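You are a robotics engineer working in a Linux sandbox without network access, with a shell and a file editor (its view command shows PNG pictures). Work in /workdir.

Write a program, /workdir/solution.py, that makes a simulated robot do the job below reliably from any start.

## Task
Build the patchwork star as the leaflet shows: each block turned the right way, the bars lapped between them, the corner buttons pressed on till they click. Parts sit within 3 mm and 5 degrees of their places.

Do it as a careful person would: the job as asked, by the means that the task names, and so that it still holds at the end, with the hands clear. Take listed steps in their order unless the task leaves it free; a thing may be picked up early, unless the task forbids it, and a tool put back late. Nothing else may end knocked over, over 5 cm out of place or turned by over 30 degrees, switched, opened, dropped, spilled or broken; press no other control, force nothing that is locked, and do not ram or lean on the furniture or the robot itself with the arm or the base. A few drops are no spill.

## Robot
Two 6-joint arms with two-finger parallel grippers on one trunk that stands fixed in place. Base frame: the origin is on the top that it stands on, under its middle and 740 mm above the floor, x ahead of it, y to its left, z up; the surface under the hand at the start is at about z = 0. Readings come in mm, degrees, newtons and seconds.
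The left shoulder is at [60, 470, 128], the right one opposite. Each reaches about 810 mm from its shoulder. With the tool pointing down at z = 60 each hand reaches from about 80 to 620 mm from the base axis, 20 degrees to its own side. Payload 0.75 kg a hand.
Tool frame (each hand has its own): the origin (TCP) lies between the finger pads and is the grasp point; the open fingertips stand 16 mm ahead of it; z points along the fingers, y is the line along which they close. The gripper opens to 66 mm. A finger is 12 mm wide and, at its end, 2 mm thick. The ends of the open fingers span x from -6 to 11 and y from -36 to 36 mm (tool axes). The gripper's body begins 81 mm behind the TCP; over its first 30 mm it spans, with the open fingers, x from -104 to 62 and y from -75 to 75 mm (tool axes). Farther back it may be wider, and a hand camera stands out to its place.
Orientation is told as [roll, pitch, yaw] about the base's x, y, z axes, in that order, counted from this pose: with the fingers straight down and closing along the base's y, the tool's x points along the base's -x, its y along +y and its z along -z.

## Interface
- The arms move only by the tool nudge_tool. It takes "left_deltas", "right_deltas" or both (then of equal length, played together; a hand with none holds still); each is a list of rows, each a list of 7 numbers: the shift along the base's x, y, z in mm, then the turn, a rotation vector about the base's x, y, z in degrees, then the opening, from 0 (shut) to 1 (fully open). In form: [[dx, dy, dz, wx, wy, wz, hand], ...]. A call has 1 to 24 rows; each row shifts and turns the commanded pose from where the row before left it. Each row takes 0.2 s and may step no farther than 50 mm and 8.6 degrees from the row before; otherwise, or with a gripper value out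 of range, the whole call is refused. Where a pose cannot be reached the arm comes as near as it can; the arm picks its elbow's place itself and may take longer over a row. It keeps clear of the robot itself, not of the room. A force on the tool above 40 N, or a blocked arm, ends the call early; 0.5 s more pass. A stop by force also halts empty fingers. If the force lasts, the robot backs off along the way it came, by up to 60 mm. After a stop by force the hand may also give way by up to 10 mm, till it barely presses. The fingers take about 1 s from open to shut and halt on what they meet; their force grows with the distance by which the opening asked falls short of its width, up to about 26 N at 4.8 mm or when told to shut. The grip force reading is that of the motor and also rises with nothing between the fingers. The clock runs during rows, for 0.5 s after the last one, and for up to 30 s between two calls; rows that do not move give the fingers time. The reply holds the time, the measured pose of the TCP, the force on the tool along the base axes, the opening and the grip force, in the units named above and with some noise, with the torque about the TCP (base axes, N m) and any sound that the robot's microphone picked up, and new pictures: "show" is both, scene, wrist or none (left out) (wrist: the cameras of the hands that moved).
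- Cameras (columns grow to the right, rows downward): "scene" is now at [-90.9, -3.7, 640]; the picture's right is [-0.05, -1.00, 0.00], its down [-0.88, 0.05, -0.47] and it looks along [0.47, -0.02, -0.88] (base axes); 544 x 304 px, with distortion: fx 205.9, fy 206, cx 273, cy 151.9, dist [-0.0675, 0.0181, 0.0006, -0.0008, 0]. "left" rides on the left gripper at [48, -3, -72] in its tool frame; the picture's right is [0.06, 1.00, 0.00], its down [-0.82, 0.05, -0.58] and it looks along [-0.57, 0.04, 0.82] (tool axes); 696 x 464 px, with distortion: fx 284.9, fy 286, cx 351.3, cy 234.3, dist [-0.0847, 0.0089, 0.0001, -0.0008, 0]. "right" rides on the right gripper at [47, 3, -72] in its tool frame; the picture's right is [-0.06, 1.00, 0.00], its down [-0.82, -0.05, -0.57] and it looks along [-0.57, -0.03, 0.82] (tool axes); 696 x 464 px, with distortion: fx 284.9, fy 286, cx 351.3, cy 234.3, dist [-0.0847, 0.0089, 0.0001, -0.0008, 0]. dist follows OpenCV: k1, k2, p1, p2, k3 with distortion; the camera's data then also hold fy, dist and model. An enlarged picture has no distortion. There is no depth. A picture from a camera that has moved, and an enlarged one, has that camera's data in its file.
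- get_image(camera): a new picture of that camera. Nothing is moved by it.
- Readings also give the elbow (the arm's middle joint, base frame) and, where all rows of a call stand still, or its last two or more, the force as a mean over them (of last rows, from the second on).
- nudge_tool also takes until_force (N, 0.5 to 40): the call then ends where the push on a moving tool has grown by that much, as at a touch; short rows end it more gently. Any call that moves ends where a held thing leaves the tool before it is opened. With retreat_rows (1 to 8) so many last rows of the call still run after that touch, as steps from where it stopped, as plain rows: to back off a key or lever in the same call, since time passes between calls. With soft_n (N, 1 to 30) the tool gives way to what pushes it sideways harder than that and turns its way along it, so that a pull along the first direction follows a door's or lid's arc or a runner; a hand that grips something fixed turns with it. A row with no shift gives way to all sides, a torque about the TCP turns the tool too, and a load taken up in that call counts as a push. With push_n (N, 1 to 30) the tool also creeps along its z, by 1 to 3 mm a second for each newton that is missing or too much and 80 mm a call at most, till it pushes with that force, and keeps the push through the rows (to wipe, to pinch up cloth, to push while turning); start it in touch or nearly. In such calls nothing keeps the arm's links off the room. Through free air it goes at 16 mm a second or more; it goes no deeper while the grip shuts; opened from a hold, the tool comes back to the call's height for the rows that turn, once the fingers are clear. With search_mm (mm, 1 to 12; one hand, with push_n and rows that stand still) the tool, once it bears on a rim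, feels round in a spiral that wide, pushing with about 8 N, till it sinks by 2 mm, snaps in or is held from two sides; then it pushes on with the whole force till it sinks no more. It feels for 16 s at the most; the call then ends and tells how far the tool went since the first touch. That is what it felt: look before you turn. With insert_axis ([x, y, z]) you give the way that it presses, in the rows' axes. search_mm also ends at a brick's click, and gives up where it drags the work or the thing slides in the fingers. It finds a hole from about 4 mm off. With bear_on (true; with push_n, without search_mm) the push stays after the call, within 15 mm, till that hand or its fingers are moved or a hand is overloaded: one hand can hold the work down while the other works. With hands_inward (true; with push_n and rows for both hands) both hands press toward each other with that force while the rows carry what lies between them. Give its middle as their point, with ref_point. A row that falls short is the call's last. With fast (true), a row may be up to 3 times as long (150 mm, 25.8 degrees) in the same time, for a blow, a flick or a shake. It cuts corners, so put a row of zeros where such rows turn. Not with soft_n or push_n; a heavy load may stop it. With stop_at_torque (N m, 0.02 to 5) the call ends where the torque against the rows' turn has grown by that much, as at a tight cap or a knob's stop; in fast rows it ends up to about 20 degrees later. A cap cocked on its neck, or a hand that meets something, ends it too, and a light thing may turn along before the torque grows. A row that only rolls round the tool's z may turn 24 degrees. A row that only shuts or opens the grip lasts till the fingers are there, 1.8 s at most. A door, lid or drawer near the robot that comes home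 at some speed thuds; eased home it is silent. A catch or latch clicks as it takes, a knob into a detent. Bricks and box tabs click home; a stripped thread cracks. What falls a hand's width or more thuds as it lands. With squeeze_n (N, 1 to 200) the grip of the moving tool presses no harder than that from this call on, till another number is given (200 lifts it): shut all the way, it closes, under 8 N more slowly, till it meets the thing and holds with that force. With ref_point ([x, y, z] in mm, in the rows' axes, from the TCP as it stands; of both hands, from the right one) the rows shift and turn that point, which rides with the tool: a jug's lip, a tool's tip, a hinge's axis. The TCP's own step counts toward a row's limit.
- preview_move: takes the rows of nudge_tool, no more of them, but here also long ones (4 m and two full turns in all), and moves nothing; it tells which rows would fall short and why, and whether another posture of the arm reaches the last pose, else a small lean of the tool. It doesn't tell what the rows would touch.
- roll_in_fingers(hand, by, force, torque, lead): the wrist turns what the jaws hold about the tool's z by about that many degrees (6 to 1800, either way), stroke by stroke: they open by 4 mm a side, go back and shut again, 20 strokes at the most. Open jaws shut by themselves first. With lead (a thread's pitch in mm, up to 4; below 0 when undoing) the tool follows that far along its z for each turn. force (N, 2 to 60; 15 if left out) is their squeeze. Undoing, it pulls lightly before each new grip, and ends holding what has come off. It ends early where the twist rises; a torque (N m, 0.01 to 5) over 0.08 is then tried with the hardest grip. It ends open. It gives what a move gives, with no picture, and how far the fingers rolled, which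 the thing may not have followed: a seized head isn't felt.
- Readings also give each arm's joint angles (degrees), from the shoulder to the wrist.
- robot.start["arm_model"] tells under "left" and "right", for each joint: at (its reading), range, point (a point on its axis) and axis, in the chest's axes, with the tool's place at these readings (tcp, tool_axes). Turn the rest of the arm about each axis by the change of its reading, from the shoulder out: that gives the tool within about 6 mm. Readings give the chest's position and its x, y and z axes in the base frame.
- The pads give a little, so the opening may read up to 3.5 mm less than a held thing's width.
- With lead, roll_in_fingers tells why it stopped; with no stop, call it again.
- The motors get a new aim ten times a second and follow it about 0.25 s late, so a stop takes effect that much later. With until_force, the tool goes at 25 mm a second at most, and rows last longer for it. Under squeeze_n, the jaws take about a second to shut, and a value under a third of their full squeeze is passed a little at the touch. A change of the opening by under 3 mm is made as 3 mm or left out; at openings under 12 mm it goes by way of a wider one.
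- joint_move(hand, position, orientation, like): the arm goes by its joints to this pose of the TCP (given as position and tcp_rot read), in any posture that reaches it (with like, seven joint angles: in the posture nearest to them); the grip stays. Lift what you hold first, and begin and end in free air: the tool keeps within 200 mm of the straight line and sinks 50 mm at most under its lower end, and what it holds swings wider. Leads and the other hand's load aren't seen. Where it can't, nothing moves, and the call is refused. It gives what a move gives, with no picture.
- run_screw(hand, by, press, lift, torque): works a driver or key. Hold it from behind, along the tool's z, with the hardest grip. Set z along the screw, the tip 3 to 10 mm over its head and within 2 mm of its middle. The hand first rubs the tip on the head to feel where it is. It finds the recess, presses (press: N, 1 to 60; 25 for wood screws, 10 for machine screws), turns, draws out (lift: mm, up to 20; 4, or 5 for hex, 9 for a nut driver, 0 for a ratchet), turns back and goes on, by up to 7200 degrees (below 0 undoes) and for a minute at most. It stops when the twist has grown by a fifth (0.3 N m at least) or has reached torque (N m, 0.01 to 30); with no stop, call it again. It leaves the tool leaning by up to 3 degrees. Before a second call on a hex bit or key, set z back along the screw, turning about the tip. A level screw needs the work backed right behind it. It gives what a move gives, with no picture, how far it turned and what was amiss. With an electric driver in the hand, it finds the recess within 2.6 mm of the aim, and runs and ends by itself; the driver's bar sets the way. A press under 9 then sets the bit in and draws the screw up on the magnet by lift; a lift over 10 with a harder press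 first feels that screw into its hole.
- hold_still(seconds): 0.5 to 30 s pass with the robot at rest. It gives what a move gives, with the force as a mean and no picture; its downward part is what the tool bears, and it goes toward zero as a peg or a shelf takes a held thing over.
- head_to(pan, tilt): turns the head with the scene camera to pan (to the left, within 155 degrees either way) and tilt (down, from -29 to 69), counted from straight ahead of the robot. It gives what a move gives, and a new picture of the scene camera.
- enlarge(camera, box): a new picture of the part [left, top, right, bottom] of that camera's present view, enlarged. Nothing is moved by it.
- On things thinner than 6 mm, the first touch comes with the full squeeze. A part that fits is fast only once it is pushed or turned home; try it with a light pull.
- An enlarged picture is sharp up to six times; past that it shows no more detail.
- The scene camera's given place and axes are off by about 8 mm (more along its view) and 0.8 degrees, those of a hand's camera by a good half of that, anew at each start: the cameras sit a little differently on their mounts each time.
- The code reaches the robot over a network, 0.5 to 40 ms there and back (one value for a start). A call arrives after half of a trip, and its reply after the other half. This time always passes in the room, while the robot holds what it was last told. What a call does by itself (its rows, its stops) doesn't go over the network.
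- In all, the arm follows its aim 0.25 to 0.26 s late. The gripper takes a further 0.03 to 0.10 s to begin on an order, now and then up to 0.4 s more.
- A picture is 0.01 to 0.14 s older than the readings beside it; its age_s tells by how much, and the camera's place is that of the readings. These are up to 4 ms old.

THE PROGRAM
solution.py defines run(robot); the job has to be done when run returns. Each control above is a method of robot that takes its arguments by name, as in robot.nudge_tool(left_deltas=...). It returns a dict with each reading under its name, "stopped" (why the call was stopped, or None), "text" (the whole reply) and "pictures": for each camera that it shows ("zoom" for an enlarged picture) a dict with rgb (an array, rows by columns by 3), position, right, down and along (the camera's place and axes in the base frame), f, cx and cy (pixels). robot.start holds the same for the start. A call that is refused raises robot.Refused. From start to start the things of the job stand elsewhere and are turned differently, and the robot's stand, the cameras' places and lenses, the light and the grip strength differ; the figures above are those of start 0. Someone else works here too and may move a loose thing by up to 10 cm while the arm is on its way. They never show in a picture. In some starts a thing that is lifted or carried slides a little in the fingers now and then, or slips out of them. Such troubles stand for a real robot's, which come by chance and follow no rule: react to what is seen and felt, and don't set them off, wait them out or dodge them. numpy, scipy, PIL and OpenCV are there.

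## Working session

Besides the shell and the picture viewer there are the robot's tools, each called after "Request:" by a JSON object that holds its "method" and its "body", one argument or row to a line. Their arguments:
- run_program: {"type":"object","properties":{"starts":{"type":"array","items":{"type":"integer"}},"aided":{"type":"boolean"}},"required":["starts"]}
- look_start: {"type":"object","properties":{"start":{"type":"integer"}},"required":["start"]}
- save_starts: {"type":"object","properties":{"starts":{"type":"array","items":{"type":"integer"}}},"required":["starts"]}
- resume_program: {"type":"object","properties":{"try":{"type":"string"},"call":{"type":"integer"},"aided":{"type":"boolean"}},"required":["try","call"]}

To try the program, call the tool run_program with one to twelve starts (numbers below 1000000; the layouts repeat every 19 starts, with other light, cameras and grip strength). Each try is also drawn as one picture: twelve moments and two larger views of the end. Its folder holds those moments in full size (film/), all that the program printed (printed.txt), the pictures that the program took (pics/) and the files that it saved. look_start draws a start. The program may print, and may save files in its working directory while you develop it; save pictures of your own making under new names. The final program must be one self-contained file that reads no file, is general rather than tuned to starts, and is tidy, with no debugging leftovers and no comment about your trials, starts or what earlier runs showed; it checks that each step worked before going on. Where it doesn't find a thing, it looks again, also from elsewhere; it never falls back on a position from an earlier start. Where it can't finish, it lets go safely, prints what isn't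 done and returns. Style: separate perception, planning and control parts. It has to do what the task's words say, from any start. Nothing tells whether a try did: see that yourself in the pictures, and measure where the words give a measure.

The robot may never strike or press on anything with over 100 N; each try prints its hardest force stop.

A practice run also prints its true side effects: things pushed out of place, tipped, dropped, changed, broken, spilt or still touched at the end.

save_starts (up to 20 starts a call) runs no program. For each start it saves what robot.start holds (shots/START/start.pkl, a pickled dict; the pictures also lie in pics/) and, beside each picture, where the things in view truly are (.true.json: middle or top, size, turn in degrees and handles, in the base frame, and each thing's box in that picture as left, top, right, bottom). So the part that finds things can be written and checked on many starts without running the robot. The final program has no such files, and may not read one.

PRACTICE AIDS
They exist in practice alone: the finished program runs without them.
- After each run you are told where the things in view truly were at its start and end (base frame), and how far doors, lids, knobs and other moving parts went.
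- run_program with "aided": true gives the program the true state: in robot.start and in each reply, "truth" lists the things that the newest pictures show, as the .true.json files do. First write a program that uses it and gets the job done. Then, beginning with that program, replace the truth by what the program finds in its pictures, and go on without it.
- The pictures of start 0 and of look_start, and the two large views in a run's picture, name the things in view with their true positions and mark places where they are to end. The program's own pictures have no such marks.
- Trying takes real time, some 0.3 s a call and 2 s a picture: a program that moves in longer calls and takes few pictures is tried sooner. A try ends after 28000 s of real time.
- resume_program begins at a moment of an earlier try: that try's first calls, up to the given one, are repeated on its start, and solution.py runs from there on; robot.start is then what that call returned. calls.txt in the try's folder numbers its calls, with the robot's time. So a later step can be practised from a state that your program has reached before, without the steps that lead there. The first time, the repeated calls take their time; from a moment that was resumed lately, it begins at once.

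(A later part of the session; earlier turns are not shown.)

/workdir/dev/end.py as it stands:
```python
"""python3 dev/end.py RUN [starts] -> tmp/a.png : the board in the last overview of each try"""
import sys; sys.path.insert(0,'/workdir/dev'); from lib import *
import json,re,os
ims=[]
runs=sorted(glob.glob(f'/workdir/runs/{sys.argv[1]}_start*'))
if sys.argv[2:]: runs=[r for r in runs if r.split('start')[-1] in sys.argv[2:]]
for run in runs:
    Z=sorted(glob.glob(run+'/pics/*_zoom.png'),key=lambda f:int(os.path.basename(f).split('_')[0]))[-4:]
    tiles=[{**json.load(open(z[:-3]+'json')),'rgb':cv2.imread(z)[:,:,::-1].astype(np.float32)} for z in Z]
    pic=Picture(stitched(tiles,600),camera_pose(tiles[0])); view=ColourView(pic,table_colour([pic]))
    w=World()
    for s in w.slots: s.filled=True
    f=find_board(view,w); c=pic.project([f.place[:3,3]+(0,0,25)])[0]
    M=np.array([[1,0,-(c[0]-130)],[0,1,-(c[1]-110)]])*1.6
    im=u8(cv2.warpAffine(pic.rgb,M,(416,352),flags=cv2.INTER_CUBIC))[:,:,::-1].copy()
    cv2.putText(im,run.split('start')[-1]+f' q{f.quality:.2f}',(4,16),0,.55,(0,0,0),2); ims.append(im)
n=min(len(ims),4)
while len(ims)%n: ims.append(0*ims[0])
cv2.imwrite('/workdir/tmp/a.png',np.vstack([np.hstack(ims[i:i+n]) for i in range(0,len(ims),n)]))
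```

Request:
{"method": "run_program", "body": {
  "starts": [300,301,302,303,304,305,306,307,308,309]
}}

```text
start 300: the program ran to its end; ended at 1240 s after 825 calls; force stops 0; side effects: none; picture: runs/024_start300/film.png
truly, at the start (base frame, mm): patchwork board middle [344.0, 51.0, 25.0], turned -80.0 degrees; patchwork block middle [241.0, 262.0, 9.0], turned -83.0 degrees; patchwork block middle [334.0, 356.0, 9.0], turned 6.0 degrees; patchwork block middle [414.0, 473.0, 9.0], turned -86.0 degrees; patchwork block middle [140.0, 347.0, 9.0], turned -136.0 degrees; patchwork block middle [442.0, 257.0, 9.0], turned 173.0 degrees; patchwork block middle [251.0, 375.0, 9.0], turned -82.0 degrees; patchwork block middle [335.0, 269.0, 9.0], turned -167.0 degrees; patchwork block middle [262.0, 454.0, 9.0], turned -74.0 degrees; patchwork block middle [447.0, 371.0, 9.0], turned 0.0 degrees; light bar middle [339.0, -123.0, 14.0], turned 2.0 degrees; light bar middle [348.0, -172.0, 14.0], turned 1.0 degrees; light bar middle [310.0, -224.0, 14.0], turned 1.0 degrees; dark bar middle [300.0, -263.0, 14.0], turned -2.0 degrees; dark bar middle [330.0, -304.0, 14.0], turned 0.0 degrees; dark bar middle [260.0, -351.0, 14.0], turned 0.0 degrees
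truly, at the end (base frame, mm): patchwork board middle [344.0, 52.0, 25.0], turned -80.0 degrees; patchwork block middle [344.0, 52.0, 21.0], turned -170.0 degrees; patchwork block middle [332.0, 122.0, 21.0], turned 10.0 degrees; patchwork block middle [274.0, 40.0, 21.0], turned 100.0 degrees; patchwork block middle [357.0, -18.0, 21.0], turned -170.0 degrees; patchwork block middle [414.0, 64.0, 21.0], turned -80.0 degrees; patchwork block middle [427.0, -6.0, 21.0], turned 10.0 degrees; patchwork block middle [262.0, 109.0, 21.0], turned -170.0 degrees; patchwork block middle [286.0, -30.0, 21.0], turned -80.0 degrees; patchwork block middle [402.0, 134.0, 21.0], turned 100.0 degrees; light bar middle [309.0, 46.0, 26.0], turned 100.0 degrees; light bar middle [239.0, 33.0, 26.0], turned 100.0 degrees; light bar middle [379.0, 58.0, 26.0], turned 100.0 degrees; dark bar middle [325.0, 157.0, 26.0], turned -170.0 degrees; dark bar middle [338.0, 87.0, 26.0], turned 10.0 degrees; dark bar middle [362.0, -54.0, 26.0], turned -170.0 degrees
Setback: the right arm was stopped: stopped in row 5 (right hand): the held thing left the tool; the commanded pose is now the measured one.
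Setback: the left arm was stopped: stopped in row 5 (left hand): the held thing left the tool; the commanded pose is now the measured one.
The star is finished.

start 301: the program ran to its end; ended at 1342 s after 941 calls; force stops 0; side effects: none; picture: runs/024_start301/film.png
truly, at the start (base frame, mm): patchwork board middle [378.0, -103.0, 25.0], turned -95.0 degrees; patchwork block middle [258.0, 107.0, 9.0], turned -131.0 degrees; patchwork block middle [397.0, 186.0, 9.0], turned -8.0 degrees; patchwork block middle [475.0, 316.0, 9.0], turned -80.0 degrees; patchwork block middle [213.0, 245.0, 9.0], turned 18.0 degrees; patchwork block middle [489.0, 106.0, 9.0], turned -176.0 degrees; patchwork block middle [306.0, 242.0, 9.0], turned -77.0 degrees; patchwork block middle [414.0, 99.0, 9.0], turned 173.0 degrees; patchwork block middle [389.0, 328.0, 9.0], turned -86.0 degrees; patchwork block middle [494.0, 226.0, 9.0], turned -6.0 degrees; light bar middle [311.0, -275.0, 14.0], turned 5.0 degrees; light bar middle [380.0, -316.0, 14.0], turned 0.0 degrees; light bar middle [292.0, -367.0, 14.0], turned 2.0 degrees; dark bar middle [383.0, -410.0, 14.0], turned -4.0 degrees; dark bar middle [407.0, -467.0, 14.0], turned -4.0 degrees; dark bar middle [437.0, -532.0, 14.0], turned 3.0 degrees
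truly, at the end (base frame, mm): patchwork board middle [378.0, -103.0, 25.0], turned -94.0 degrees; patchwork block middle [378.0, -103.0, 21.0], turned 176.0 degrees; patchwork block middle [384.0, -32.0, 21.0], turned -4.0 degrees; patchwork block middle [307.0, -98.0, 21.0], turned 86.0 degrees; patchwork block middle [373.0, -174.0, 21.0], turned 176.0 degrees; patchwork block middle [449.0, -108.0, 21.0], turned -94.0 degrees; patchwork block middle [313.0, -27.0, 21.0], turned 176.0 degrees; patchwork block middle [444.0, -179.0, 21.0], turned -4.0 degrees; patchwork block middle [302.0, -168.0, 21.0], turned -94.0 degrees; patchwork block middle [455.0, -38.0, 21.0], turned 86.0 degrees; light bar middle [343.0, -100.0, 26.0], turned 86.0 degrees; light bar middle [272.0, -95.0, 26.0], turned 86.0 degrees; light bar middle [414.0, -106.0, 26.0], turned -94.0 degrees; dark bar middle [370.0, -209.0, 26.0], turned -4.0 degrees; dark bar middle [386.0, 3.0, 26.0], turned 176.0 degrees; dark bar middle [375.0, -138.0, 26.0], turned 176.0 degrees
Setback: the right arm was stopped: stopped in row 1 (right hand): the held thing left the tool; the commanded pose is now the measured one.
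Setback: the right arm was stopped: stopped in row 7 (right hand): the held thing left the tool; the commanded pose is now the measured one.
Setback: the right arm was stopped: stopped in row 7 (right hand): the held thing left the tool; the commanded pose is now the measured one.
The star is finished.

start 302: the program ran to its end; ended at 1131 s after 842 calls; force stops 0; side effects: none; picture: runs/024_start302/film.png
truly, at the start (base frame, mm): patchwork board middle [401.0, 45.0, 25.0], turned -91.0 degrees; patchwork block middle [216.0, 241.0, 9.0], turned -100.0 degrees; patchwork block middle [401.0, 351.0, 9.0], turned 7.0 degrees; patchwork block middle [498.0, 463.0, 9.0], turned 76.0 degrees; patchwork block middle [281.0, 438.0, 9.0], turned -35.0 degrees; patchwork block middle [482.0, 220.0, 9.0], turned -166.0 degrees; patchwork block middle [204.0, 343.0, 9.0], turned -119.0 degrees; patchwork block middle [361.0, 270.0, 9.0], turned -162.0 degrees; patchwork block middle [365.0, 469.0, 9.0], turned -93.0 degrees; patchwork block middle [500.0, 348.0, 9.0], turned -4.0 degrees; light bar middle [343.0, -119.0, 14.0], turned -1.0 degrees; light bar middle [367.0, -168.0, 14.0], turned -4.0 degrees; light bar middle [376.0, -213.0, 14.0], turned 1.0 degrees; dark bar middle [397.0, -264.0, 14.0], turned 1.0 degrees; dark bar middle [358.0, -308.0, 14.0], turned 2.0 degrees; dark bar middle [386.0, -353.0, 14.0], turned 2.0 degrees
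truly, at the end (base frame, mm): patchwork board middle [400.0, 45.0, 25.0], turned -91.0 degrees; patchwork block middle [400.0, 45.0, 21.0], turned 89.0 degrees; patchwork block middle [329.0, 46.0, 21.0], turned 89.0 degrees; patchwork block middle [401.0, 116.0, 21.0], turned -1.0 degrees; patchwork block middle [399.0, -26.0, 21.0], turned 179.0 degrees; patchwork block middle [471.0, 44.0, 21.0], turned -91.0 degrees; patchwork block middle [328.0, -25.0, 21.0], turned -91.0 degrees; patchwork block middle [331.0, 117.0, 21.0], turned 179.0 degrees; patchwork block middle [473.0, 114.0, 21.0], turned 89.0 degrees; patchwork block middle [470.0, -28.0, 21.0], turned -1.0 degrees; light bar middle [365.0, 45.0, 26.0], turned 89.0 degrees; light bar middle [436.0, 44.0, 26.0], turned 89.0 degrees; light bar middle [294.0, 46.0, 26.0], turned -91.0 degrees; dark bar middle [401.0, 80.0, 26.0], turned 179.0 degrees; dark bar middle [399.0, -62.0, 26.0], turned 179.0 degrees; dark bar middle [400.0, 9.0, 26.0], turned 179.0 degrees
Setback: the teal block is not where it was.
The star is finished.

start 303: the program ran to its end; ended at 1311 s after 841 calls; force stops 0; side effects: none; picture: runs/024_start303/film.png
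truly, at the start (base frame, mm): patchwork board middle [392.0, -77.0, 25.0], turned -96.0 degrees; patchwork block middle [316.0, 109.0, 9.0], turned -90.0 degrees; patchwork block middle [390.0, 198.0, 9.0], turned -9.0 degrees; patchwork block middle [480.0, 333.0, 9.0], turned -87.0 degrees; patchwork block middle [257.0, 322.0, 9.0], turned -20.0 degrees; patchwork block middle [482.0, 121.0, 9.0], turned 178.0 degrees; patchwork block middle [213.0, 171.0, 9.0], turned -70.0 degrees; patchwork block middle [398.0, 121.0, 9.0], turned 173.0 degrees; patchwork block middle [301.0, 233.0, 9.0], turned -76.0 degrees; patchwork block middle [487.0, 231.0, 9.0], turned 13.0 degrees; light bar middle [390.0, -260.0, 14.0], turned -3.0 degrees; light bar middle [381.0, -312.0, 14.0], turned 2.0 degrees; light bar middle [390.0, -370.0, 14.0], turned -2.0 degrees; dark bar middle [393.0, -408.0, 14.0], turned 0.0 degrees; dark bar middle [392.0, -455.0, 14.0], turned 6.0 degrees; dark bar middle [381.0, -536.0, 14.0], turned -175.0 degrees
truly, at the end (base frame, mm): patchwork board middle [392.0, -77.0, 25.0], turned -95.0 degrees; patchwork block middle [392.0, -77.0, 21.0], turned 175.0 degrees; patchwork block middle [385.0, -148.0, 21.0], turned 175.0 degrees; patchwork block middle [399.0, -6.0, 21.0], turned -5.0 degrees; patchwork block middle [321.0, -70.0, 21.0], turned 85.0 degrees; patchwork block middle [463.0, -84.0, 21.0], turned -95.0 degrees; patchwork block middle [315.0, -141.0, 21.0], turned -95.0 degrees; patchwork block middle [469.0, -13.0, 21.0], turned 85.0 degrees; patchwork block middle [328.0, 0.0, 21.0], turned 175.0 degrees; patchwork block middle [456.0, -154.0, 21.0], turned -6.0 degrees; light bar middle [285.0, -67.0, 26.0], turned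 85.0 degrees; light bar middle [356.0, -74.0, 26.0], turned 85.0 degrees; light bar middle [427.0, -81.0, 26.0], turned -95.0 degrees; dark bar middle [395.0, -42.0, 26.0], turned 175.0 degrees; dark bar middle [388.0, -112.0, 26.0], turned 175.0 degrees; dark bar middle [382.0, -183.0, 26.0], turned 175.0 degrees
Setback: the right arm was stopped: stopped in row 8 (right hand): the held thing left the tool; the commanded pose is now the measured one.
Setback: the left arm was stopped: stopped in row 5 (left hand): the held thing left the tool; the commanded pose is now the measured one.
The star is finished.

start 304: the program ran to its end; ended at 1075 s after 736 calls; force stops 0; side effects: none; picture: runs/024_start304/film.png
truly, at the start (base frame, mm): patchwork board middle [385.0, -10.0, 25.0], turned -87.0 degrees; patchwork block middle [260.0, 187.0, 9.0], turned -130.0 degrees; patchwork block middle [399.0, 284.0, 9.0], turned -114.0 degrees; patchwork block middle [471.0, 419.0, 9.0], turned 131.0 degrees; patchwork block middle [183.0, 337.0, 9.0], turned -31.0 degrees; patchwork block middle [467.0, 180.0, 9.0], turned 177.0 degrees; patchwork block middle [309.0, 284.0, 9.0], turned -122.0 degrees; patchwork block middle [370.0, 194.0, 9.0], turned 164.0 degrees; patchwork block middle [346.0, 406.0, 9.0], turned -121.0 degrees; patchwork block middle [485.0, 265.0, 9.0], turned -19.0 degrees; light bar middle [319.0, -166.0, 14.0], turned 0.0 degrees; light bar middle [347.0, -210.0, 14.0], turned 1.0 degrees; light bar middle [326.0, -254.0, 14.0], turned -3.0 degrees; dark bar middle [367.0, -312.0, 14.0], turned -1.0 degrees; dark bar middle [453.0, -360.0, 14.0], turned 1.0 degrees; dark bar middle [338.0, -423.0, 14.0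], turned 0.0 degrees
truly, at the end (base frame, mm): patchwork board middle [385.0, -10.0, 25.0], turned -87.0 degrees; patchwork block middle [385.0, -10.0, 21.0], turned 93.0 degrees; patchwork block middle [381.0, 61.0, 21.0], turned 3.0 degrees; patchwork block middle [389.0, -81.0, 21.0], turned -177.0 degrees; patchwork block middle [314.0, -14.0, 21.0], turned 93.0 degrees; patchwork block middle [456.0, -6.0, 21.0], turned -87.0 degrees; patchwork block middle [310.0, 57.0, 21.0], turned -177.0 degrees; patchwork block middle [318.0, -85.0, 21.0], turned -87.0 degrees; patchwork block middle [452.0, 65.0, 21.0], turned 93.0 degrees; patchwork block middle [460.0, -77.0, 21.0], turned 3.0 degrees; light bar middle [278.0, -16.0, 26.0], turned 93.0 degrees; light bar middle [420.0, -8.0, 26.0], turned -87.0 degrees; light bar middle [349.0, -12.0, 26.0], turned -87.0 degrees; dark bar middle [391.0, -117.0, 26.0], turned -177.0 degrees; dark bar middle [383.0, 25.0, 26.0], turned -177.0 degrees; dark bar middle [387.0, -45.0, 26.0], turned -177.0 degrees
The star is finished.

start 305: the program ran to its end; ended at 1073 s after 735 calls; force stops 0; side effects: none; picture: runs/024_start305/film.png
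truly, at the start (base frame, mm): patchwork board middle [345.0, 0.0, 25.0], turned -89.0 degrees; patchwork block middle [169.0, 199.0, 9.0], turned -73.0 degrees; patchwork block middle [332.0, 317.0, 9.0], turned -16.0 degrees; patchwork block middle [434.0, 421.0, 9.0], turned -78.0 degrees; patchwork block middle [228.0, 407.0, 9.0], turned 12.0 degrees; patchwork block middle [432.0, 175.0, 9.0], turned -179.0 degrees; patchwork block middle [178.0, 305.0, 9.0], turned -80.0 degrees; patchwork block middle [339.0, 219.0, 9.0], turned 35.0 degrees; patchwork block middle [307.0, 418.0, 9.0], turned -101.0 degrees; patchwork block middle [434.0, 315.0, 9.0], turned -4.0 degrees; light bar middle [283.0, -173.0, 14.0], turned 3.0 degrees; light bar middle [279.0, -223.0, 14.0], turned 0.0 degrees; light bar middle [315.0, -266.0, 14.0], turned -4.0 degrees; dark bar middle [301.0, -318.0, 14.0], turned 0.0 degrees; dark bar middle [230.0, -365.0, 14.0], turned -2.0 degrees; dark bar middle [321.0, -405.0, 14.0], turned 1.0 degrees
truly, at the end (base frame, mm): patchwork board middle [344.0, 0.0, 25.0], turned -89.0 degrees; patchwork block middle [344.0, 0.0, 21.0], turned 91.0 degrees; patchwork block middle [273.0, -1.0, 21.0], turned 91.0 degrees; patchwork block middle [343.0, 71.0, 21.0], turned 1.0 degrees; patchwork block middle [346.0, -71.0, 21.0], turned -179.0 degrees; patchwork block middle [415.0, 1.0, 21.0], turned -89.0 degrees; patchwork block middle [417.0, -70.0, 21.0], turned 1.0 degrees; patchwork block middle [272.0, 70.0, 21.0], turned -179.0 degrees; patchwork block middle [414.0, 72.0, 21.0], turned 91.0 degrees; patchwork block middle [275.0, -72.0, 21.0], turned -89.0 degrees; light bar middle [238.0, -2.0, 26.0], turned 91.0 degrees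; light bar middle [379.0, 1.0, 26.0], turned -89.0 degrees; light bar middle [309.0, -1.0, 26.0], turned -89.0 degrees; dark bar middle [346.0, -107.0, 26.0], turned -179.0 degrees; dark bar middle [343.0, 35.0, 26.0], turned -179.0 degrees; dark bar middle [342.0, 106.0, 26.0], turned -179.0 degrees
Setback: the teal block is not where it was.
The star is finished.

start 306: the program ran to its end; ended at 1756 s after 1109 calls; force stops 0; side effects: none; picture: runs/024_start306/film.png
truly, at the start (base frame, mm): patchwork board middle [385.0, -11.0, 25.0], turned -89.0 degrees; patchwork block middle [286.0, 191.0, 9.0], turned -72.0 degrees; patchwork block middle [404.0, 282.0, 9.0], turned 5.0 degrees; patchwork block middle [488.0, 379.0, 9.0], turned -89.0 degrees; patchwork block middle [193.0, 305.0, 9.0], turned 5.0 degrees; patchwork block middle [501.0, 184.0, 9.0], turned -169.0 degrees; patchwork block middle [297.0, 313.0, 9.0], turned -78.0 degrees; patchwork block middle [423.0, 205.0, 9.0], turned -178.0 degrees; patchwork block middle [334.0, 411.0, 9.0], turned -100.0 degrees; patchwork block middle [500.0, 291.0, 9.0], turned -6.0 degrees; light bar middle [352.0, -173.0, 14.0], turned -3.0 degrees; light bar middle [392.0, -229.0, 14.0], turned 0.0 degrees; light bar middle [376.0, -269.0, 14.0], turned 3.0 degrees; dark bar middle [390.0, -314.0, 14.0], turned 0.0 degrees; dark bar middle [380.0, -354.0, 14.0], turned 0.0 degrees; dark bar middle [332.0, -399.0, 14.0], turned -1.0 degrees
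truly, at the end (base frame, mm): patchwork board middle [385.0, -11.0, 25.0], turned -89.0 degrees; patchwork block middle [385.0, -11.0, 21.0], turned 1.0 degrees; patchwork block middle [386.0, -82.0, 21.0], turned -179.0 degrees; patchwork block middle [383.0, 60.0, 21.0], turned 1.0 degrees; patchwork block middle [313.0, -12.0, 21.0], turned 91.0 degrees; patchwork block middle [455.0, -9.0, 21.0], turned -89.0 degrees; patchwork block middle [312.0, 59.0, 21.0], turned -179.0 degrees; patchwork block middle [315.0, -83.0, 21.0], turned -89.0 degrees; patchwork block middle [454.0, 62.0, 21.0], turned 91.0 degrees; patchwork block middle [457.0, -81.0, 21.0], turned 1.0 degrees; light bar middle [278.0, -13.0, 26.0], turned 91.0 degrees; light bar middle [420.0, -10.0, 26.0], turned -89.0 degrees; light bar middle [349.0, -12.0, 26.0], turned -89.0 degrees; dark bar middle [383.0, 96.0, 26.0], turned -179.0 degrees; dark bar middle [384.0, 24.0, 26.0], turned -179.0 degrees; dark bar middle [385.0, -46.0, 26.0], turned -179.0 degrees
Setback: something lies where the red block was to be put down.
Setback: the button does not sit in its place.
Setback: no button is to be found.
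Setback: the button can't be gripped.
Setback: the button can't be gripped.
Setback: the button can't be gripped.
Setback: the button can't be gripped.
Setback: the button can't be gripped.
Setback: the button can't be gripped.
Setback: the button can't be gripped.
Setback: the button can't be gripped.
Setback: the button can't be gripped.
Setback: the button can't be gripped.
Setback: the button can't be gripped.
Setback: the button can't be gripped.
Not in place: button.

start 307: the program ran to its end; ended at 1205 s after 797 calls; force stops 0; side effects: none; picture: runs/024_start307/film.png
truly, at the start (base frame, mm): patchwork board middle [392.0, -104.0, 25.0], turned 175.0 degrees; patchwork block middle [245.0, 98.0, 9.0], turned -100.0 degrees; patchwork block middle [382.0, 190.0, 9.0], turned 3.0 degrees; patchwork block middle [499.0, 312.0, 9.0], turned 136.0 degrees; patchwork block middle [256.0, 302.0, 9.0], turned 16.0 degrees; patchwork block middle [481.0, 106.0, 9.0], turned -164.0 degrees; patchwork block middle [270.0, 206.0, 9.0], turned -121.0 degrees; patchwork block middle [387.0, 80.0, 9.0], turned 159.0 degrees; patchwork block middle [382.0, 330.0, 9.0], turned -57.0 degrees; patchwork block middle [453.0, 185.0, 9.0], turned 2.0 degrees; light bar middle [376.0, -260.0, 14.0], turned -1.0 degrees; light bar middle [370.0, -305.0, 14.0], turned -2.0 degrees; light bar middle [367.0, -361.0, 14.0], turned -7.0 degrees; dark bar middle [363.0, -416.0, 14.0], turned -2.0 degrees; dark bar middle [363.0, -465.0, 14.0], turned -1.0 degrees; dark bar middle [356.0, -521.0, 14.0], turned -7.0 degrees
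truly, at the end (base frame, mm): patchwork board middle [393.0, -104.0, 25.0], turned 175.0 degrees; patchwork block middle [392.0, -104.0, 21.0], turned 175.0 degrees; patchwork block middle [464.0, -110.0, 21.0], turned -95.0 degrees; patchwork block middle [322.0, -97.0, 21.0], turned 85.0 degrees; patchwork block middle [386.0, -174.0, 21.0], turned 175.0 degrees; patchwork block middle [399.0, -33.0, 21.0], turned -5.0 degrees; patchwork block middle [328.0, -26.0, 21.0], turned 175.0 degrees; patchwork block middle [457.0, -181.0, 21.0], turned -5.0 degrees; patchwork block middle [316.0, -168.0, 21.0], turned -95.0 degrees; patchwork block middle [469.0, -39.0, 21.0], turned 85.0 degrees; light bar middle [402.0, 3.0, 26.0], turned 175.0 degrees; light bar middle [396.0, -68.0, 26.0], turned 175.0 degrees; light bar middle [390.0, -139.0, 26.0], turned 175.0 degrees; dark bar middle [286.0, -94.0, 26.0], turned 85.0 degrees; dark bar middle [428.0, -107.0, 26.0], turned -95.0 degrees; dark bar middle [357.0, -101.0, 26.0], turned 85.0 degrees
Setback: the left arm was stopped: stopped in row 1 (left hand): the held thing left the tool; the commanded pose is now the measured one.
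Setback: the right arm was stopped: stopped in row 8 (right hand): the held thing left the tool; the commanded pose is now the measured one.
The star is finished.

start 308: the program ran to its end; ended at 964 s after 683 calls; force stops 0; side effects: none; picture: runs/024_start308/film.png
truly, at the start (base frame, mm): patchwork board middle [325.0, 29.0, 25.0], turned -90.0 degrees; patchwork block middle [259.0, 220.0, 9.0], turned -94.0 degrees; patchwork block middle [343.0, 296.0, 9.0], turned 11.0 degrees; patchwork block middle [413.0, 395.0, 9.0], turned -93.0 degrees; patchwork block middle [143.0, 316.0, 9.0], turned -2.0 degrees; patchwork block middle [418.0, 203.0, 9.0], turned 176.0 degrees; patchwork block middle [242.0, 328.0, 9.0], turned -83.0 degrees; patchwork block middle [337.0, 201.0, 9.0], turned 178.0 degrees; patchwork block middle [327.0, 434.0, 9.0], turned 27.0 degrees; patchwork block middle [425.0, 292.0, 9.0], turned -1.0 degrees; light bar middle [304.0, -161.0, 14.0], turned 2.0 degrees; light bar middle [318.0, -224.0, 14.0], turned -3.0 degrees; light bar middle [330.0, -262.0, 14.0], turned 0.0 degrees; dark bar middle [316.0, -305.0, 14.0], turned -4.0 degrees; dark bar middle [337.0, -359.0, 14.0], turned -3.0 degrees; dark bar middle [330.0, -400.0, 14.0], turned 0.0 degrees
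truly, at the end (base frame, mm): patchwork board middle [325.0, 29.0, 25.0], turned -90.0 degrees; patchwork block middle [325.0, 29.0, 21.0], turned 180.0 degrees; patchwork block middle [325.0, 100.0, 21.0], turned 0.0 degrees; patchwork block middle [325.0, -42.0, 21.0], turned 180.0 degrees; patchwork block middle [396.0, 29.0, 21.0], turned -90.0 degrees; patchwork block middle [254.0, 29.0, 21.0], turned 90.0 degrees; patchwork block middle [396.0, -42.0, 21.0], turned 0.0 degrees; patchwork block middle [396.0, 100.0, 21.0], turned 90.0 degrees; patchwork block middle [254.0, 100.0, 21.0], turned 180.0 degrees; patchwork block middle [253.0, -42.0, 21.0], turned -90.0 degrees; light bar middle [218.0, 29.0, 26.0], turned 90.0 degrees; light bar middle [289.0, 29.0, 26.0], turned 90.0 degrees; light bar middle [360.0, 29.0, 26.0], turned -90.0 degrees; dark bar middle [325.0, -78.0, 26.0], turned 180.0 degrees; dark bar middle [324.0, 64.0, 26.0], turned 0.0 degrees; dark bar middle [324.0, 136.0, 26.0], turned 180.0 degrees
The star is finished.

start 309: the program ran to its end; ended at 1135 s after 785 calls; force stops 0; side effects: none; picture: runs/024_start309/film.png
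truly, at the start (base frame, mm): patchwork board middle [397.0, 124.0, 25.0], turned -92.0 degrees; patchwork block middle [204.0, 254.0, 9.0], turned -22.0 degrees; patchwork block middle [400.0, 385.0, 9.0], turned -2.0 degrees; patchwork block middle [495.0, 525.0, 9.0], turned -117.0 degrees; patchwork block middle [208.0, 408.0, 9.0], turned 14.0 degrees; patchwork block middle [468.0, 309.0, 9.0], turned -175.0 degrees; patchwork block middle [314.0, 386.0, 9.0], turned -101.0 degrees; patchwork block middle [367.0, 304.0, 9.0], turned 174.0 degrees; patchwork block middle [316.0, 476.0, 9.0], turned -54.0 degrees; patchwork block middle [487.0, 389.0, 9.0], turned 5.0 degrees; light bar middle [356.0, -72.0, 14.0], turned -2.0 degrees; light bar middle [375.0, -116.0, 14.0], turned -3.0 degrees; light bar middle [362.0, -158.0, 14.0], turned 1.0 degrees; dark bar middle [346.0, -207.0, 14.0], turned 3.0 degrees; dark bar middle [370.0, -257.0, 14.0], turned -1.0 degrees; dark bar middle [380.0, -300.0, 14.0], turned 0.0 degrees
truly, at the end (base frame, mm): patchwork board middle [397.0, 124.0, 25.0], turned -93.0 degrees; patchwork block middle [397.0, 124.0, 21.0], turned 177.0 degrees; patchwork block middle [326.0, 128.0, 21.0], turned 87.0 degrees; patchwork block middle [394.0, 53.0, 21.0], turned 177.0 degrees; patchwork block middle [468.0, 121.0, 21.0], turned -93.0 degrees; patchwork block middle [400.0, 195.0, 21.0], turned -3.0 degrees; patchwork block middle [471.0, 192.0, 21.0], turned 87.0 degrees; patchwork block middle [329.0, 199.0, 21.0], turned 177.0 degrees; patchwork block middle [322.0, 57.0, 21.0], turned -93.0 degrees; patchwork block middle [465.0, 50.0, 21.0], turned -3.0 degrees; light bar middle [432.0, 123.0, 26.0], turned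 -93.0 degrees; light bar middle [361.0, 126.0, 26.0], turned 87.0 degrees; light bar middle [290.0, 129.0, 26.0], turned -93.0 degrees; dark bar middle [392.0, 18.0, 26.0], turned 177.0 degrees; dark bar middle [402.0, 231.0, 26.0], turned -3.0 degrees; dark bar middle [398.0, 160.0, 26.0], turned -3.0 degrees
Setback: the left arm was stopped: stopped in row 5 (left hand): the held thing left the tool; the commanded pose is now the measured one.
The star is finished.
```

```bash
cd /workdir && python3 dev/end.py 024 && ls runs/024_start306/pics | wc -l && tail -5 runs/024_start306/calls.txt
```

```text
916
1105 1746.7 s nudge_tool
1106 1747.6 s nudge_tool
1107 1749.6 s nudge_tool
1108 1755.0 s nudge_tool
1109 1756.0 s nudge_tool
```

View /workdir/tmp/a.png

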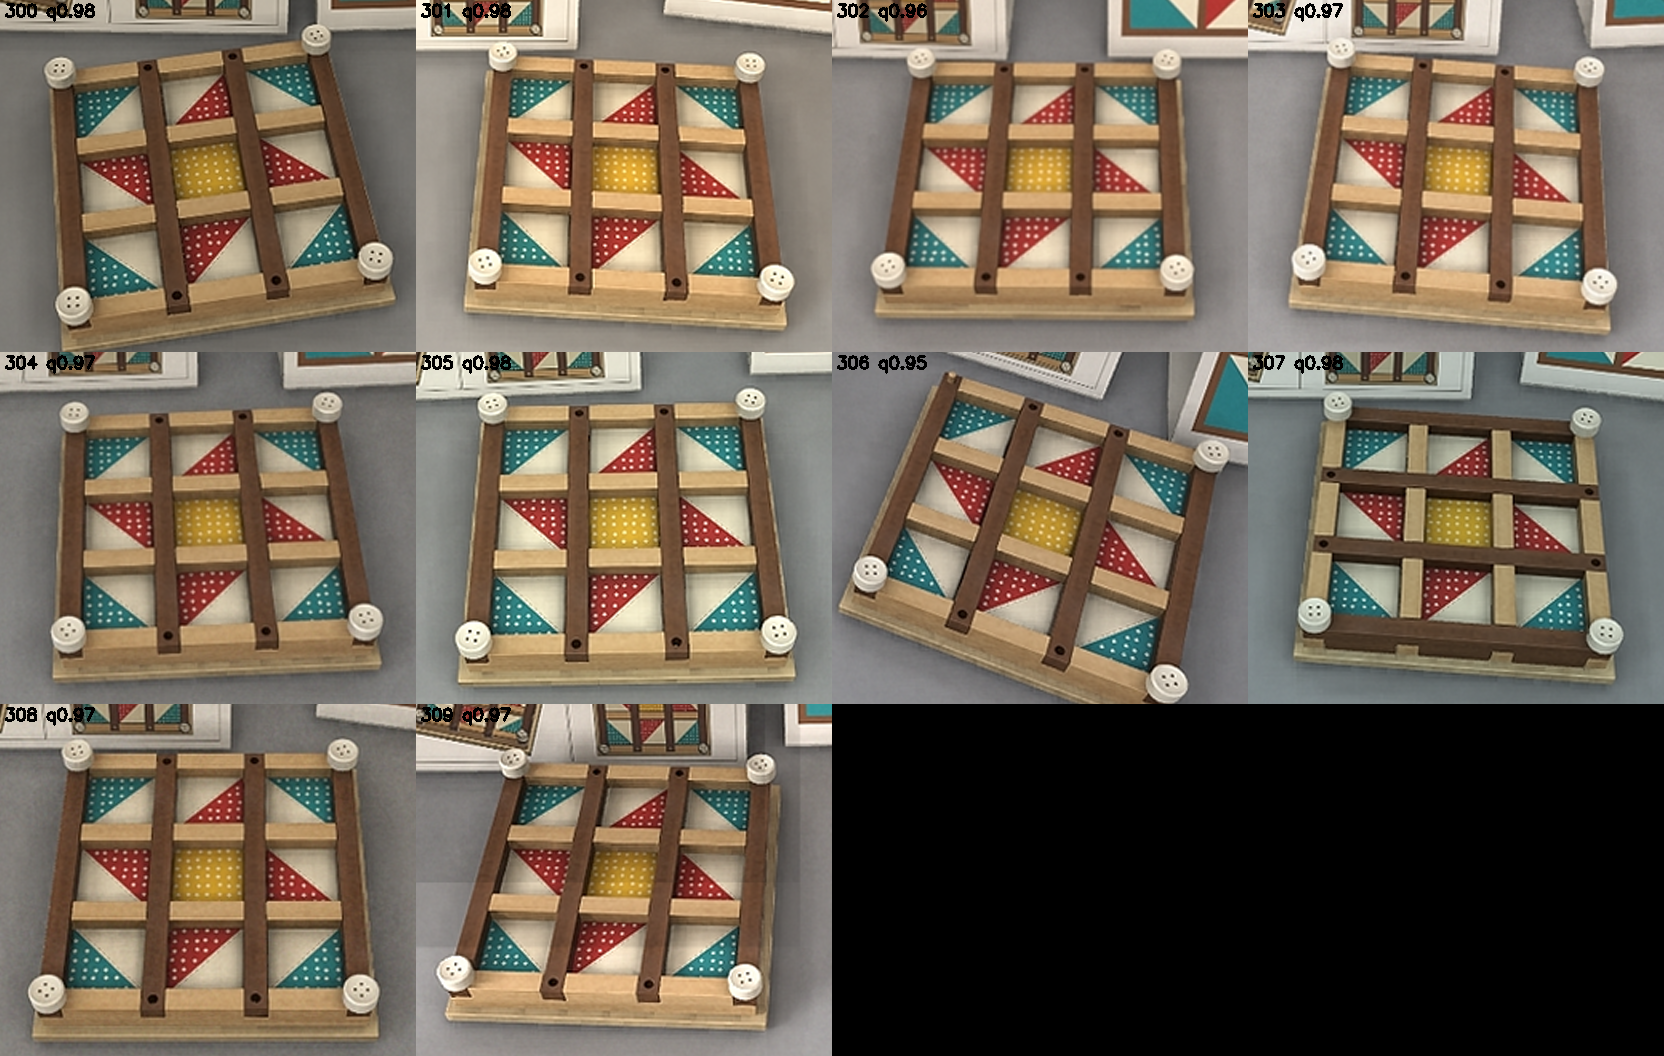

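```bash
cd /workdir && cp -r src src_024; cd runs/024_start306; ls pics | grep png | sed 's/.png//' | awk -F_ '{printf "%s%s ", $1, substr($2,1,1)}' | tail -c 1500; echo; grep -n head_to calls.txt | tail -52 | cut -d: -f2 | awk '{printf "%s@%s ",$1,$2}'
```

```text
133l 136l 140l 143l 146l 156l 158l 161l 166l 169l 173l 181l 185l 188l 192l 195l 198l 206l 209l 211l 215l 217l 226r 229r 233r 235r 238r 247r 250l 252l 257l 259l 263s 264z 265z 266z 267z 269l 276s 277z 278z 279z 280z 283r 285r 290r 293r 296r 304r 307l 310l 314l 316l 325r 327r 331r 334r 338r 347r 353l 355l 360l 363l 372r 374r 380r 384r 387r 396r 399r 402r 406r 409r 412r 416r 418r 423r 425r 427r 432r 434r 437r 442r 445r 450r 452r 454r 460r 462r 465r 469r 471r 476r 478r 480r 484r 488r 492r 493z 497r 498z 501r 502z 505r 506z 511r 512z 515r 518r 524r 527r 530r 531z 536r 537z 540r 541z 543r 544z 550r 551z 555r 557r 561r 564r 567r 568z 573r 574z 576r 577z 579r 580z 585r 586z 590r 592r 596r 598r 607l 609l 614l 617l 620l 621z 625l 626z 628l 629z 631l 632z 638l 639z 641l 643l 647l 650l 654l 664l 667r 669r 673r 675r 678r 688r 692r 694r 698r 701r 704r 732r 758r 785r 793s 794z 795z 796z 797z 798s 799z 800z 801z 802z 803s 804z 805z 806z 807z 809l 812l 816r 818r 822r 824r 829r 833r 836r 848r 853s 854z 855z 856z 857z 858s 859z 860z 861z 862z 863s 864z 865z 866z 867z 870r 872r 878s 879z 880z 881z 882z 883s 884z 885z 886z 887z 888s 889z 890z 891z 892z 895r 897r 903s 904z 905z 906z 907z 908s 909z 910z 911z 912z 913s 914z 915z 916z 917z 920r 922r 928s 929z 930z 931z 932z 933s 934z 935z 936z 937z 938s 939z 940z 941z 942z 944r 948r 954s 955z 956z 957z 958z 959s 960z 961z 962z 963z 964s 965z 966z 967z 968z 971r 973r 978s 979z 980z 981z 982z 983s 984z 985z 986z 987z 988s 989z 990z 991z 992z 995r 997r 
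3@8.7 42@100.3 47@102.0 52@107.1 227@374.4 240@391.8 739@1078.4 744@1081.0 749@1083.5 798@1212.3 803@1214.9 808@1217.5 823@1249.6 828@1252.2 833@1254.7 848@1289.1 853@1291.7 858@1294.2 873@1328.4 878@1331.0 883@1333.5 899@1378.0 904@1380.5 909@1383.0 923@1418.3 928@1420.9 933@1423.4 947@1455.8 952@1458.2 957@1460.8 977@1518.4 982@1521.0 987@1523.5 1002@1557.6 1007@1560.2 1012@1562.8 1031@1615.1 1036@1617.7 1041@1620.2 1056@1654.7 1061@1657.2 1066@1659.8 1085@1718.0 1090@1720.5 1095@1723.1 
```

View /workdir/runs/024_start306/film.png

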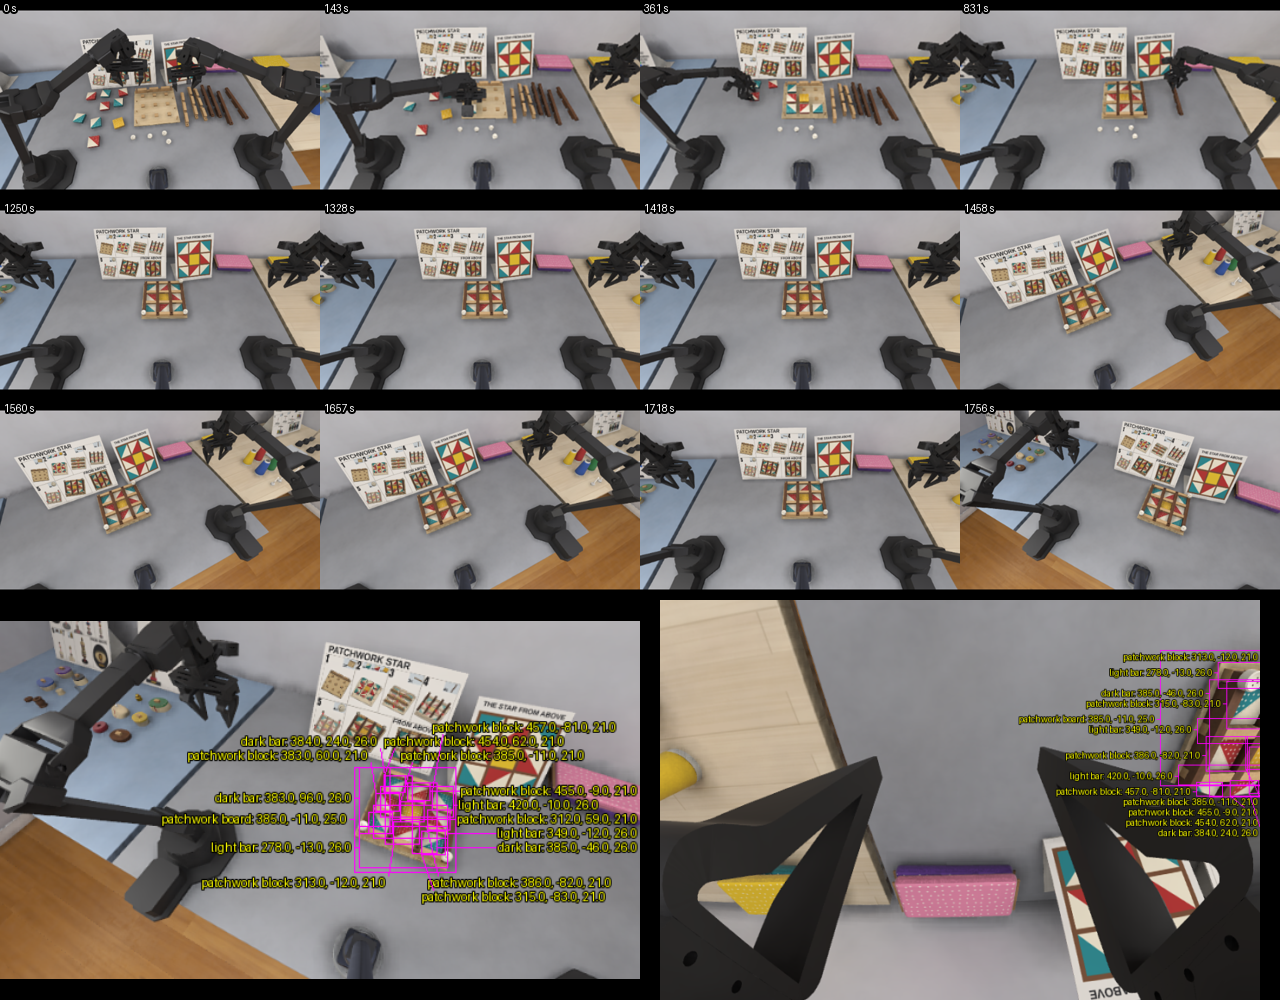

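```bash
cd /workdir && cat > dev/pm.py <<'E'
"""python3 dev/pm.py RUN_startK cols scale n n n ... : montage of the try's saved pictures -> tmp/a.png"""
import sys,glob,cv2,numpy as np
run,cols,sc=sys.argv[1],int(sys.argv[2]),float(sys.argv[3]); ims=[]
for n in sys.argv[4:]:
    f=glob.glob(f'/workdir/runs/{run}/pics/{int(n):03d}_*.png')[0]; im=cv2.resize(cv2.imread(f),(int(696*sc),int(464*sc)),interpolation=cv2.INTER_AREA)
    cv2.putText(im,f.split('/')[-1][:-4],(4,16),0,.55,(0,0,255),2); ims.append(im)
while len(ims)%cols: ims.append(0*ims[0])
cv2.imwrite('/workdir/tmp/a.png',np.vstack([np.hstack(ims[i:i+cols]) for i in range(0,len(ims),cols)]))
E
python3 dev/pm.py 024_start306 3 0.8 758 785 809 812 870 872 895 897 920; ls runs/024_start306/pics | grep png | sed 's/.png//' | sort -n | awk -F_ '$1>700 && $1<795 {printf "%s%s ", $1, substr($2,1,1)}'; sed -n 700,745p runs/024_start306/calls.txt | awk '{printf "%s@%s ",$1,$2}'
```

```text
701r 704r 732r 758r 785r 793s 794z 700@1038.5 701@1039.2 702@1040.0 703@1040.7 704@1041.4 705@1042.3 706@1044.2 707@1045.2 708@1045.9 709@1047.1 710@1048.2 711@1048.9 712@1049.7 713@1050.4 714@1051.2 715@1051.9 716@1052.6 717@1053.4 718@1054.1 719@1054.9 720@1055.6 721@1056.3 722@1057.1 723@1057.8 724@1058.6 725@1059.3 726@1060.0 727@1060.8 728@1061.5 729@1062.2 730@1063.0 731@1063.7 732@1064.6 733@1066.5 734@1067.3 735@1068.4 736@1070.3 737@1075.8 738@1077.3 739@1078.4 740@1078.4 741@1078.4 742@1078.5 743@1078.5 744@1081.0 745@1081.0 
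```

View /workdir/tmp/a.png

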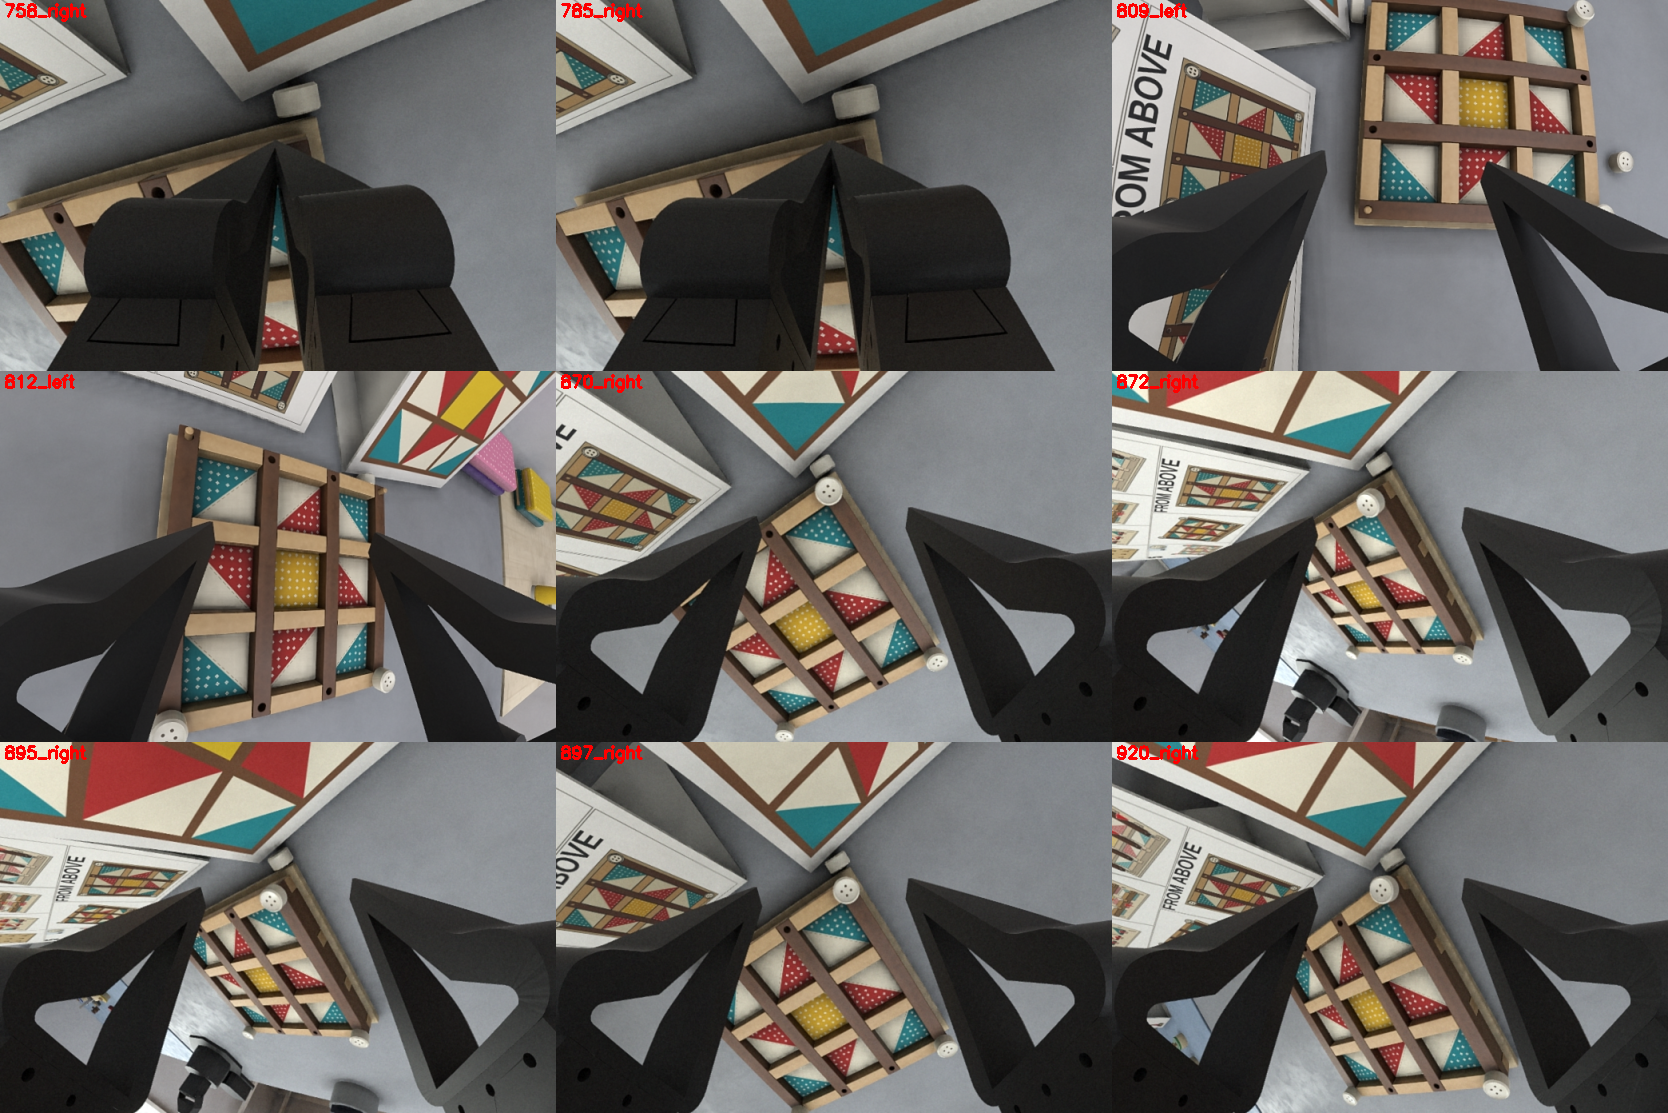

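```bash
cd /workdir && python3 - <<'E'
import cv2,numpy as np
ims=[]
for n in (688,692,694,698,701,704,732,758):
    im=cv2.imread(f'runs/024_start306/pics/{n}_right.png')[60:300,230:470]; im=cv2.resize(im,None,fx=1.7,fy=1.7,interpolation=cv2.INTER_CUBIC); cv2.putText(im,str(n),(4,16),0,.55,(0,0,255),2); ims.append(im)
cv2.imwrite('tmp/a.png',np.vstack([np.hstack(ims[:4]),np.hstack(ims[4:])]))
E
ls runs/024_start306; cat runs/024_start306/pics/732_right.json; head -c 600 runs/024_start306/calls.txt
```

```text
calls.txt
film
film.png
pics
printed.txt
solution.py
{"position": [535.5, -133.5, 181.2], "right": [-0.2803, -0.9575, -0.067], "down": [-0.9045, 0.2401, 0.3523], "along": [-0.3214, 0.1594, -0.9335], "f": 284.9, "cx": 351.3, "cy": 234.3, "fy": 286.0, "dist": [-0.0847, 0.0089, 0.0001, -0.0008, 0], "model": "radial", "age_s": 0.046}1 4.0 s nudge_tool
2 7.6 s nudge_tool
3 8.7 s head_to
4 8.7 s enlarge
5 8.8 s enlarge
6 8.8 s enlarge
7 8.8 s enlarge
8 14.1 s nudge_tool
9 14.9 s nudge_tool
10 20.6 s nudge_tool
11 24.9 s nudge_tool
12 25.7 s nudge_tool
13 29.0 s nudge_tool
14 29.8 s nudge_tool
15 31.9 s nudge_tool
16 32.6 s nudge_tool
17 38.2 s nudge_tool
18 41.8 s nudge_tool
19 42.5 s nudge_tool
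20 45.3 s nudge_tool
21 46.1 s nudge_tool
22 49.3 s nudge_tool
23 50.1 s nudge_tool
24 55.2 s nudge_tool
25 58.8 s nudge_tool
26 59.5 s nudge_tool
27 65.3 s nudge_tool
28 66.2 s nudge_tool
29 67.1 s nudge_tool
30 71.1 s nudge_tool
3
```

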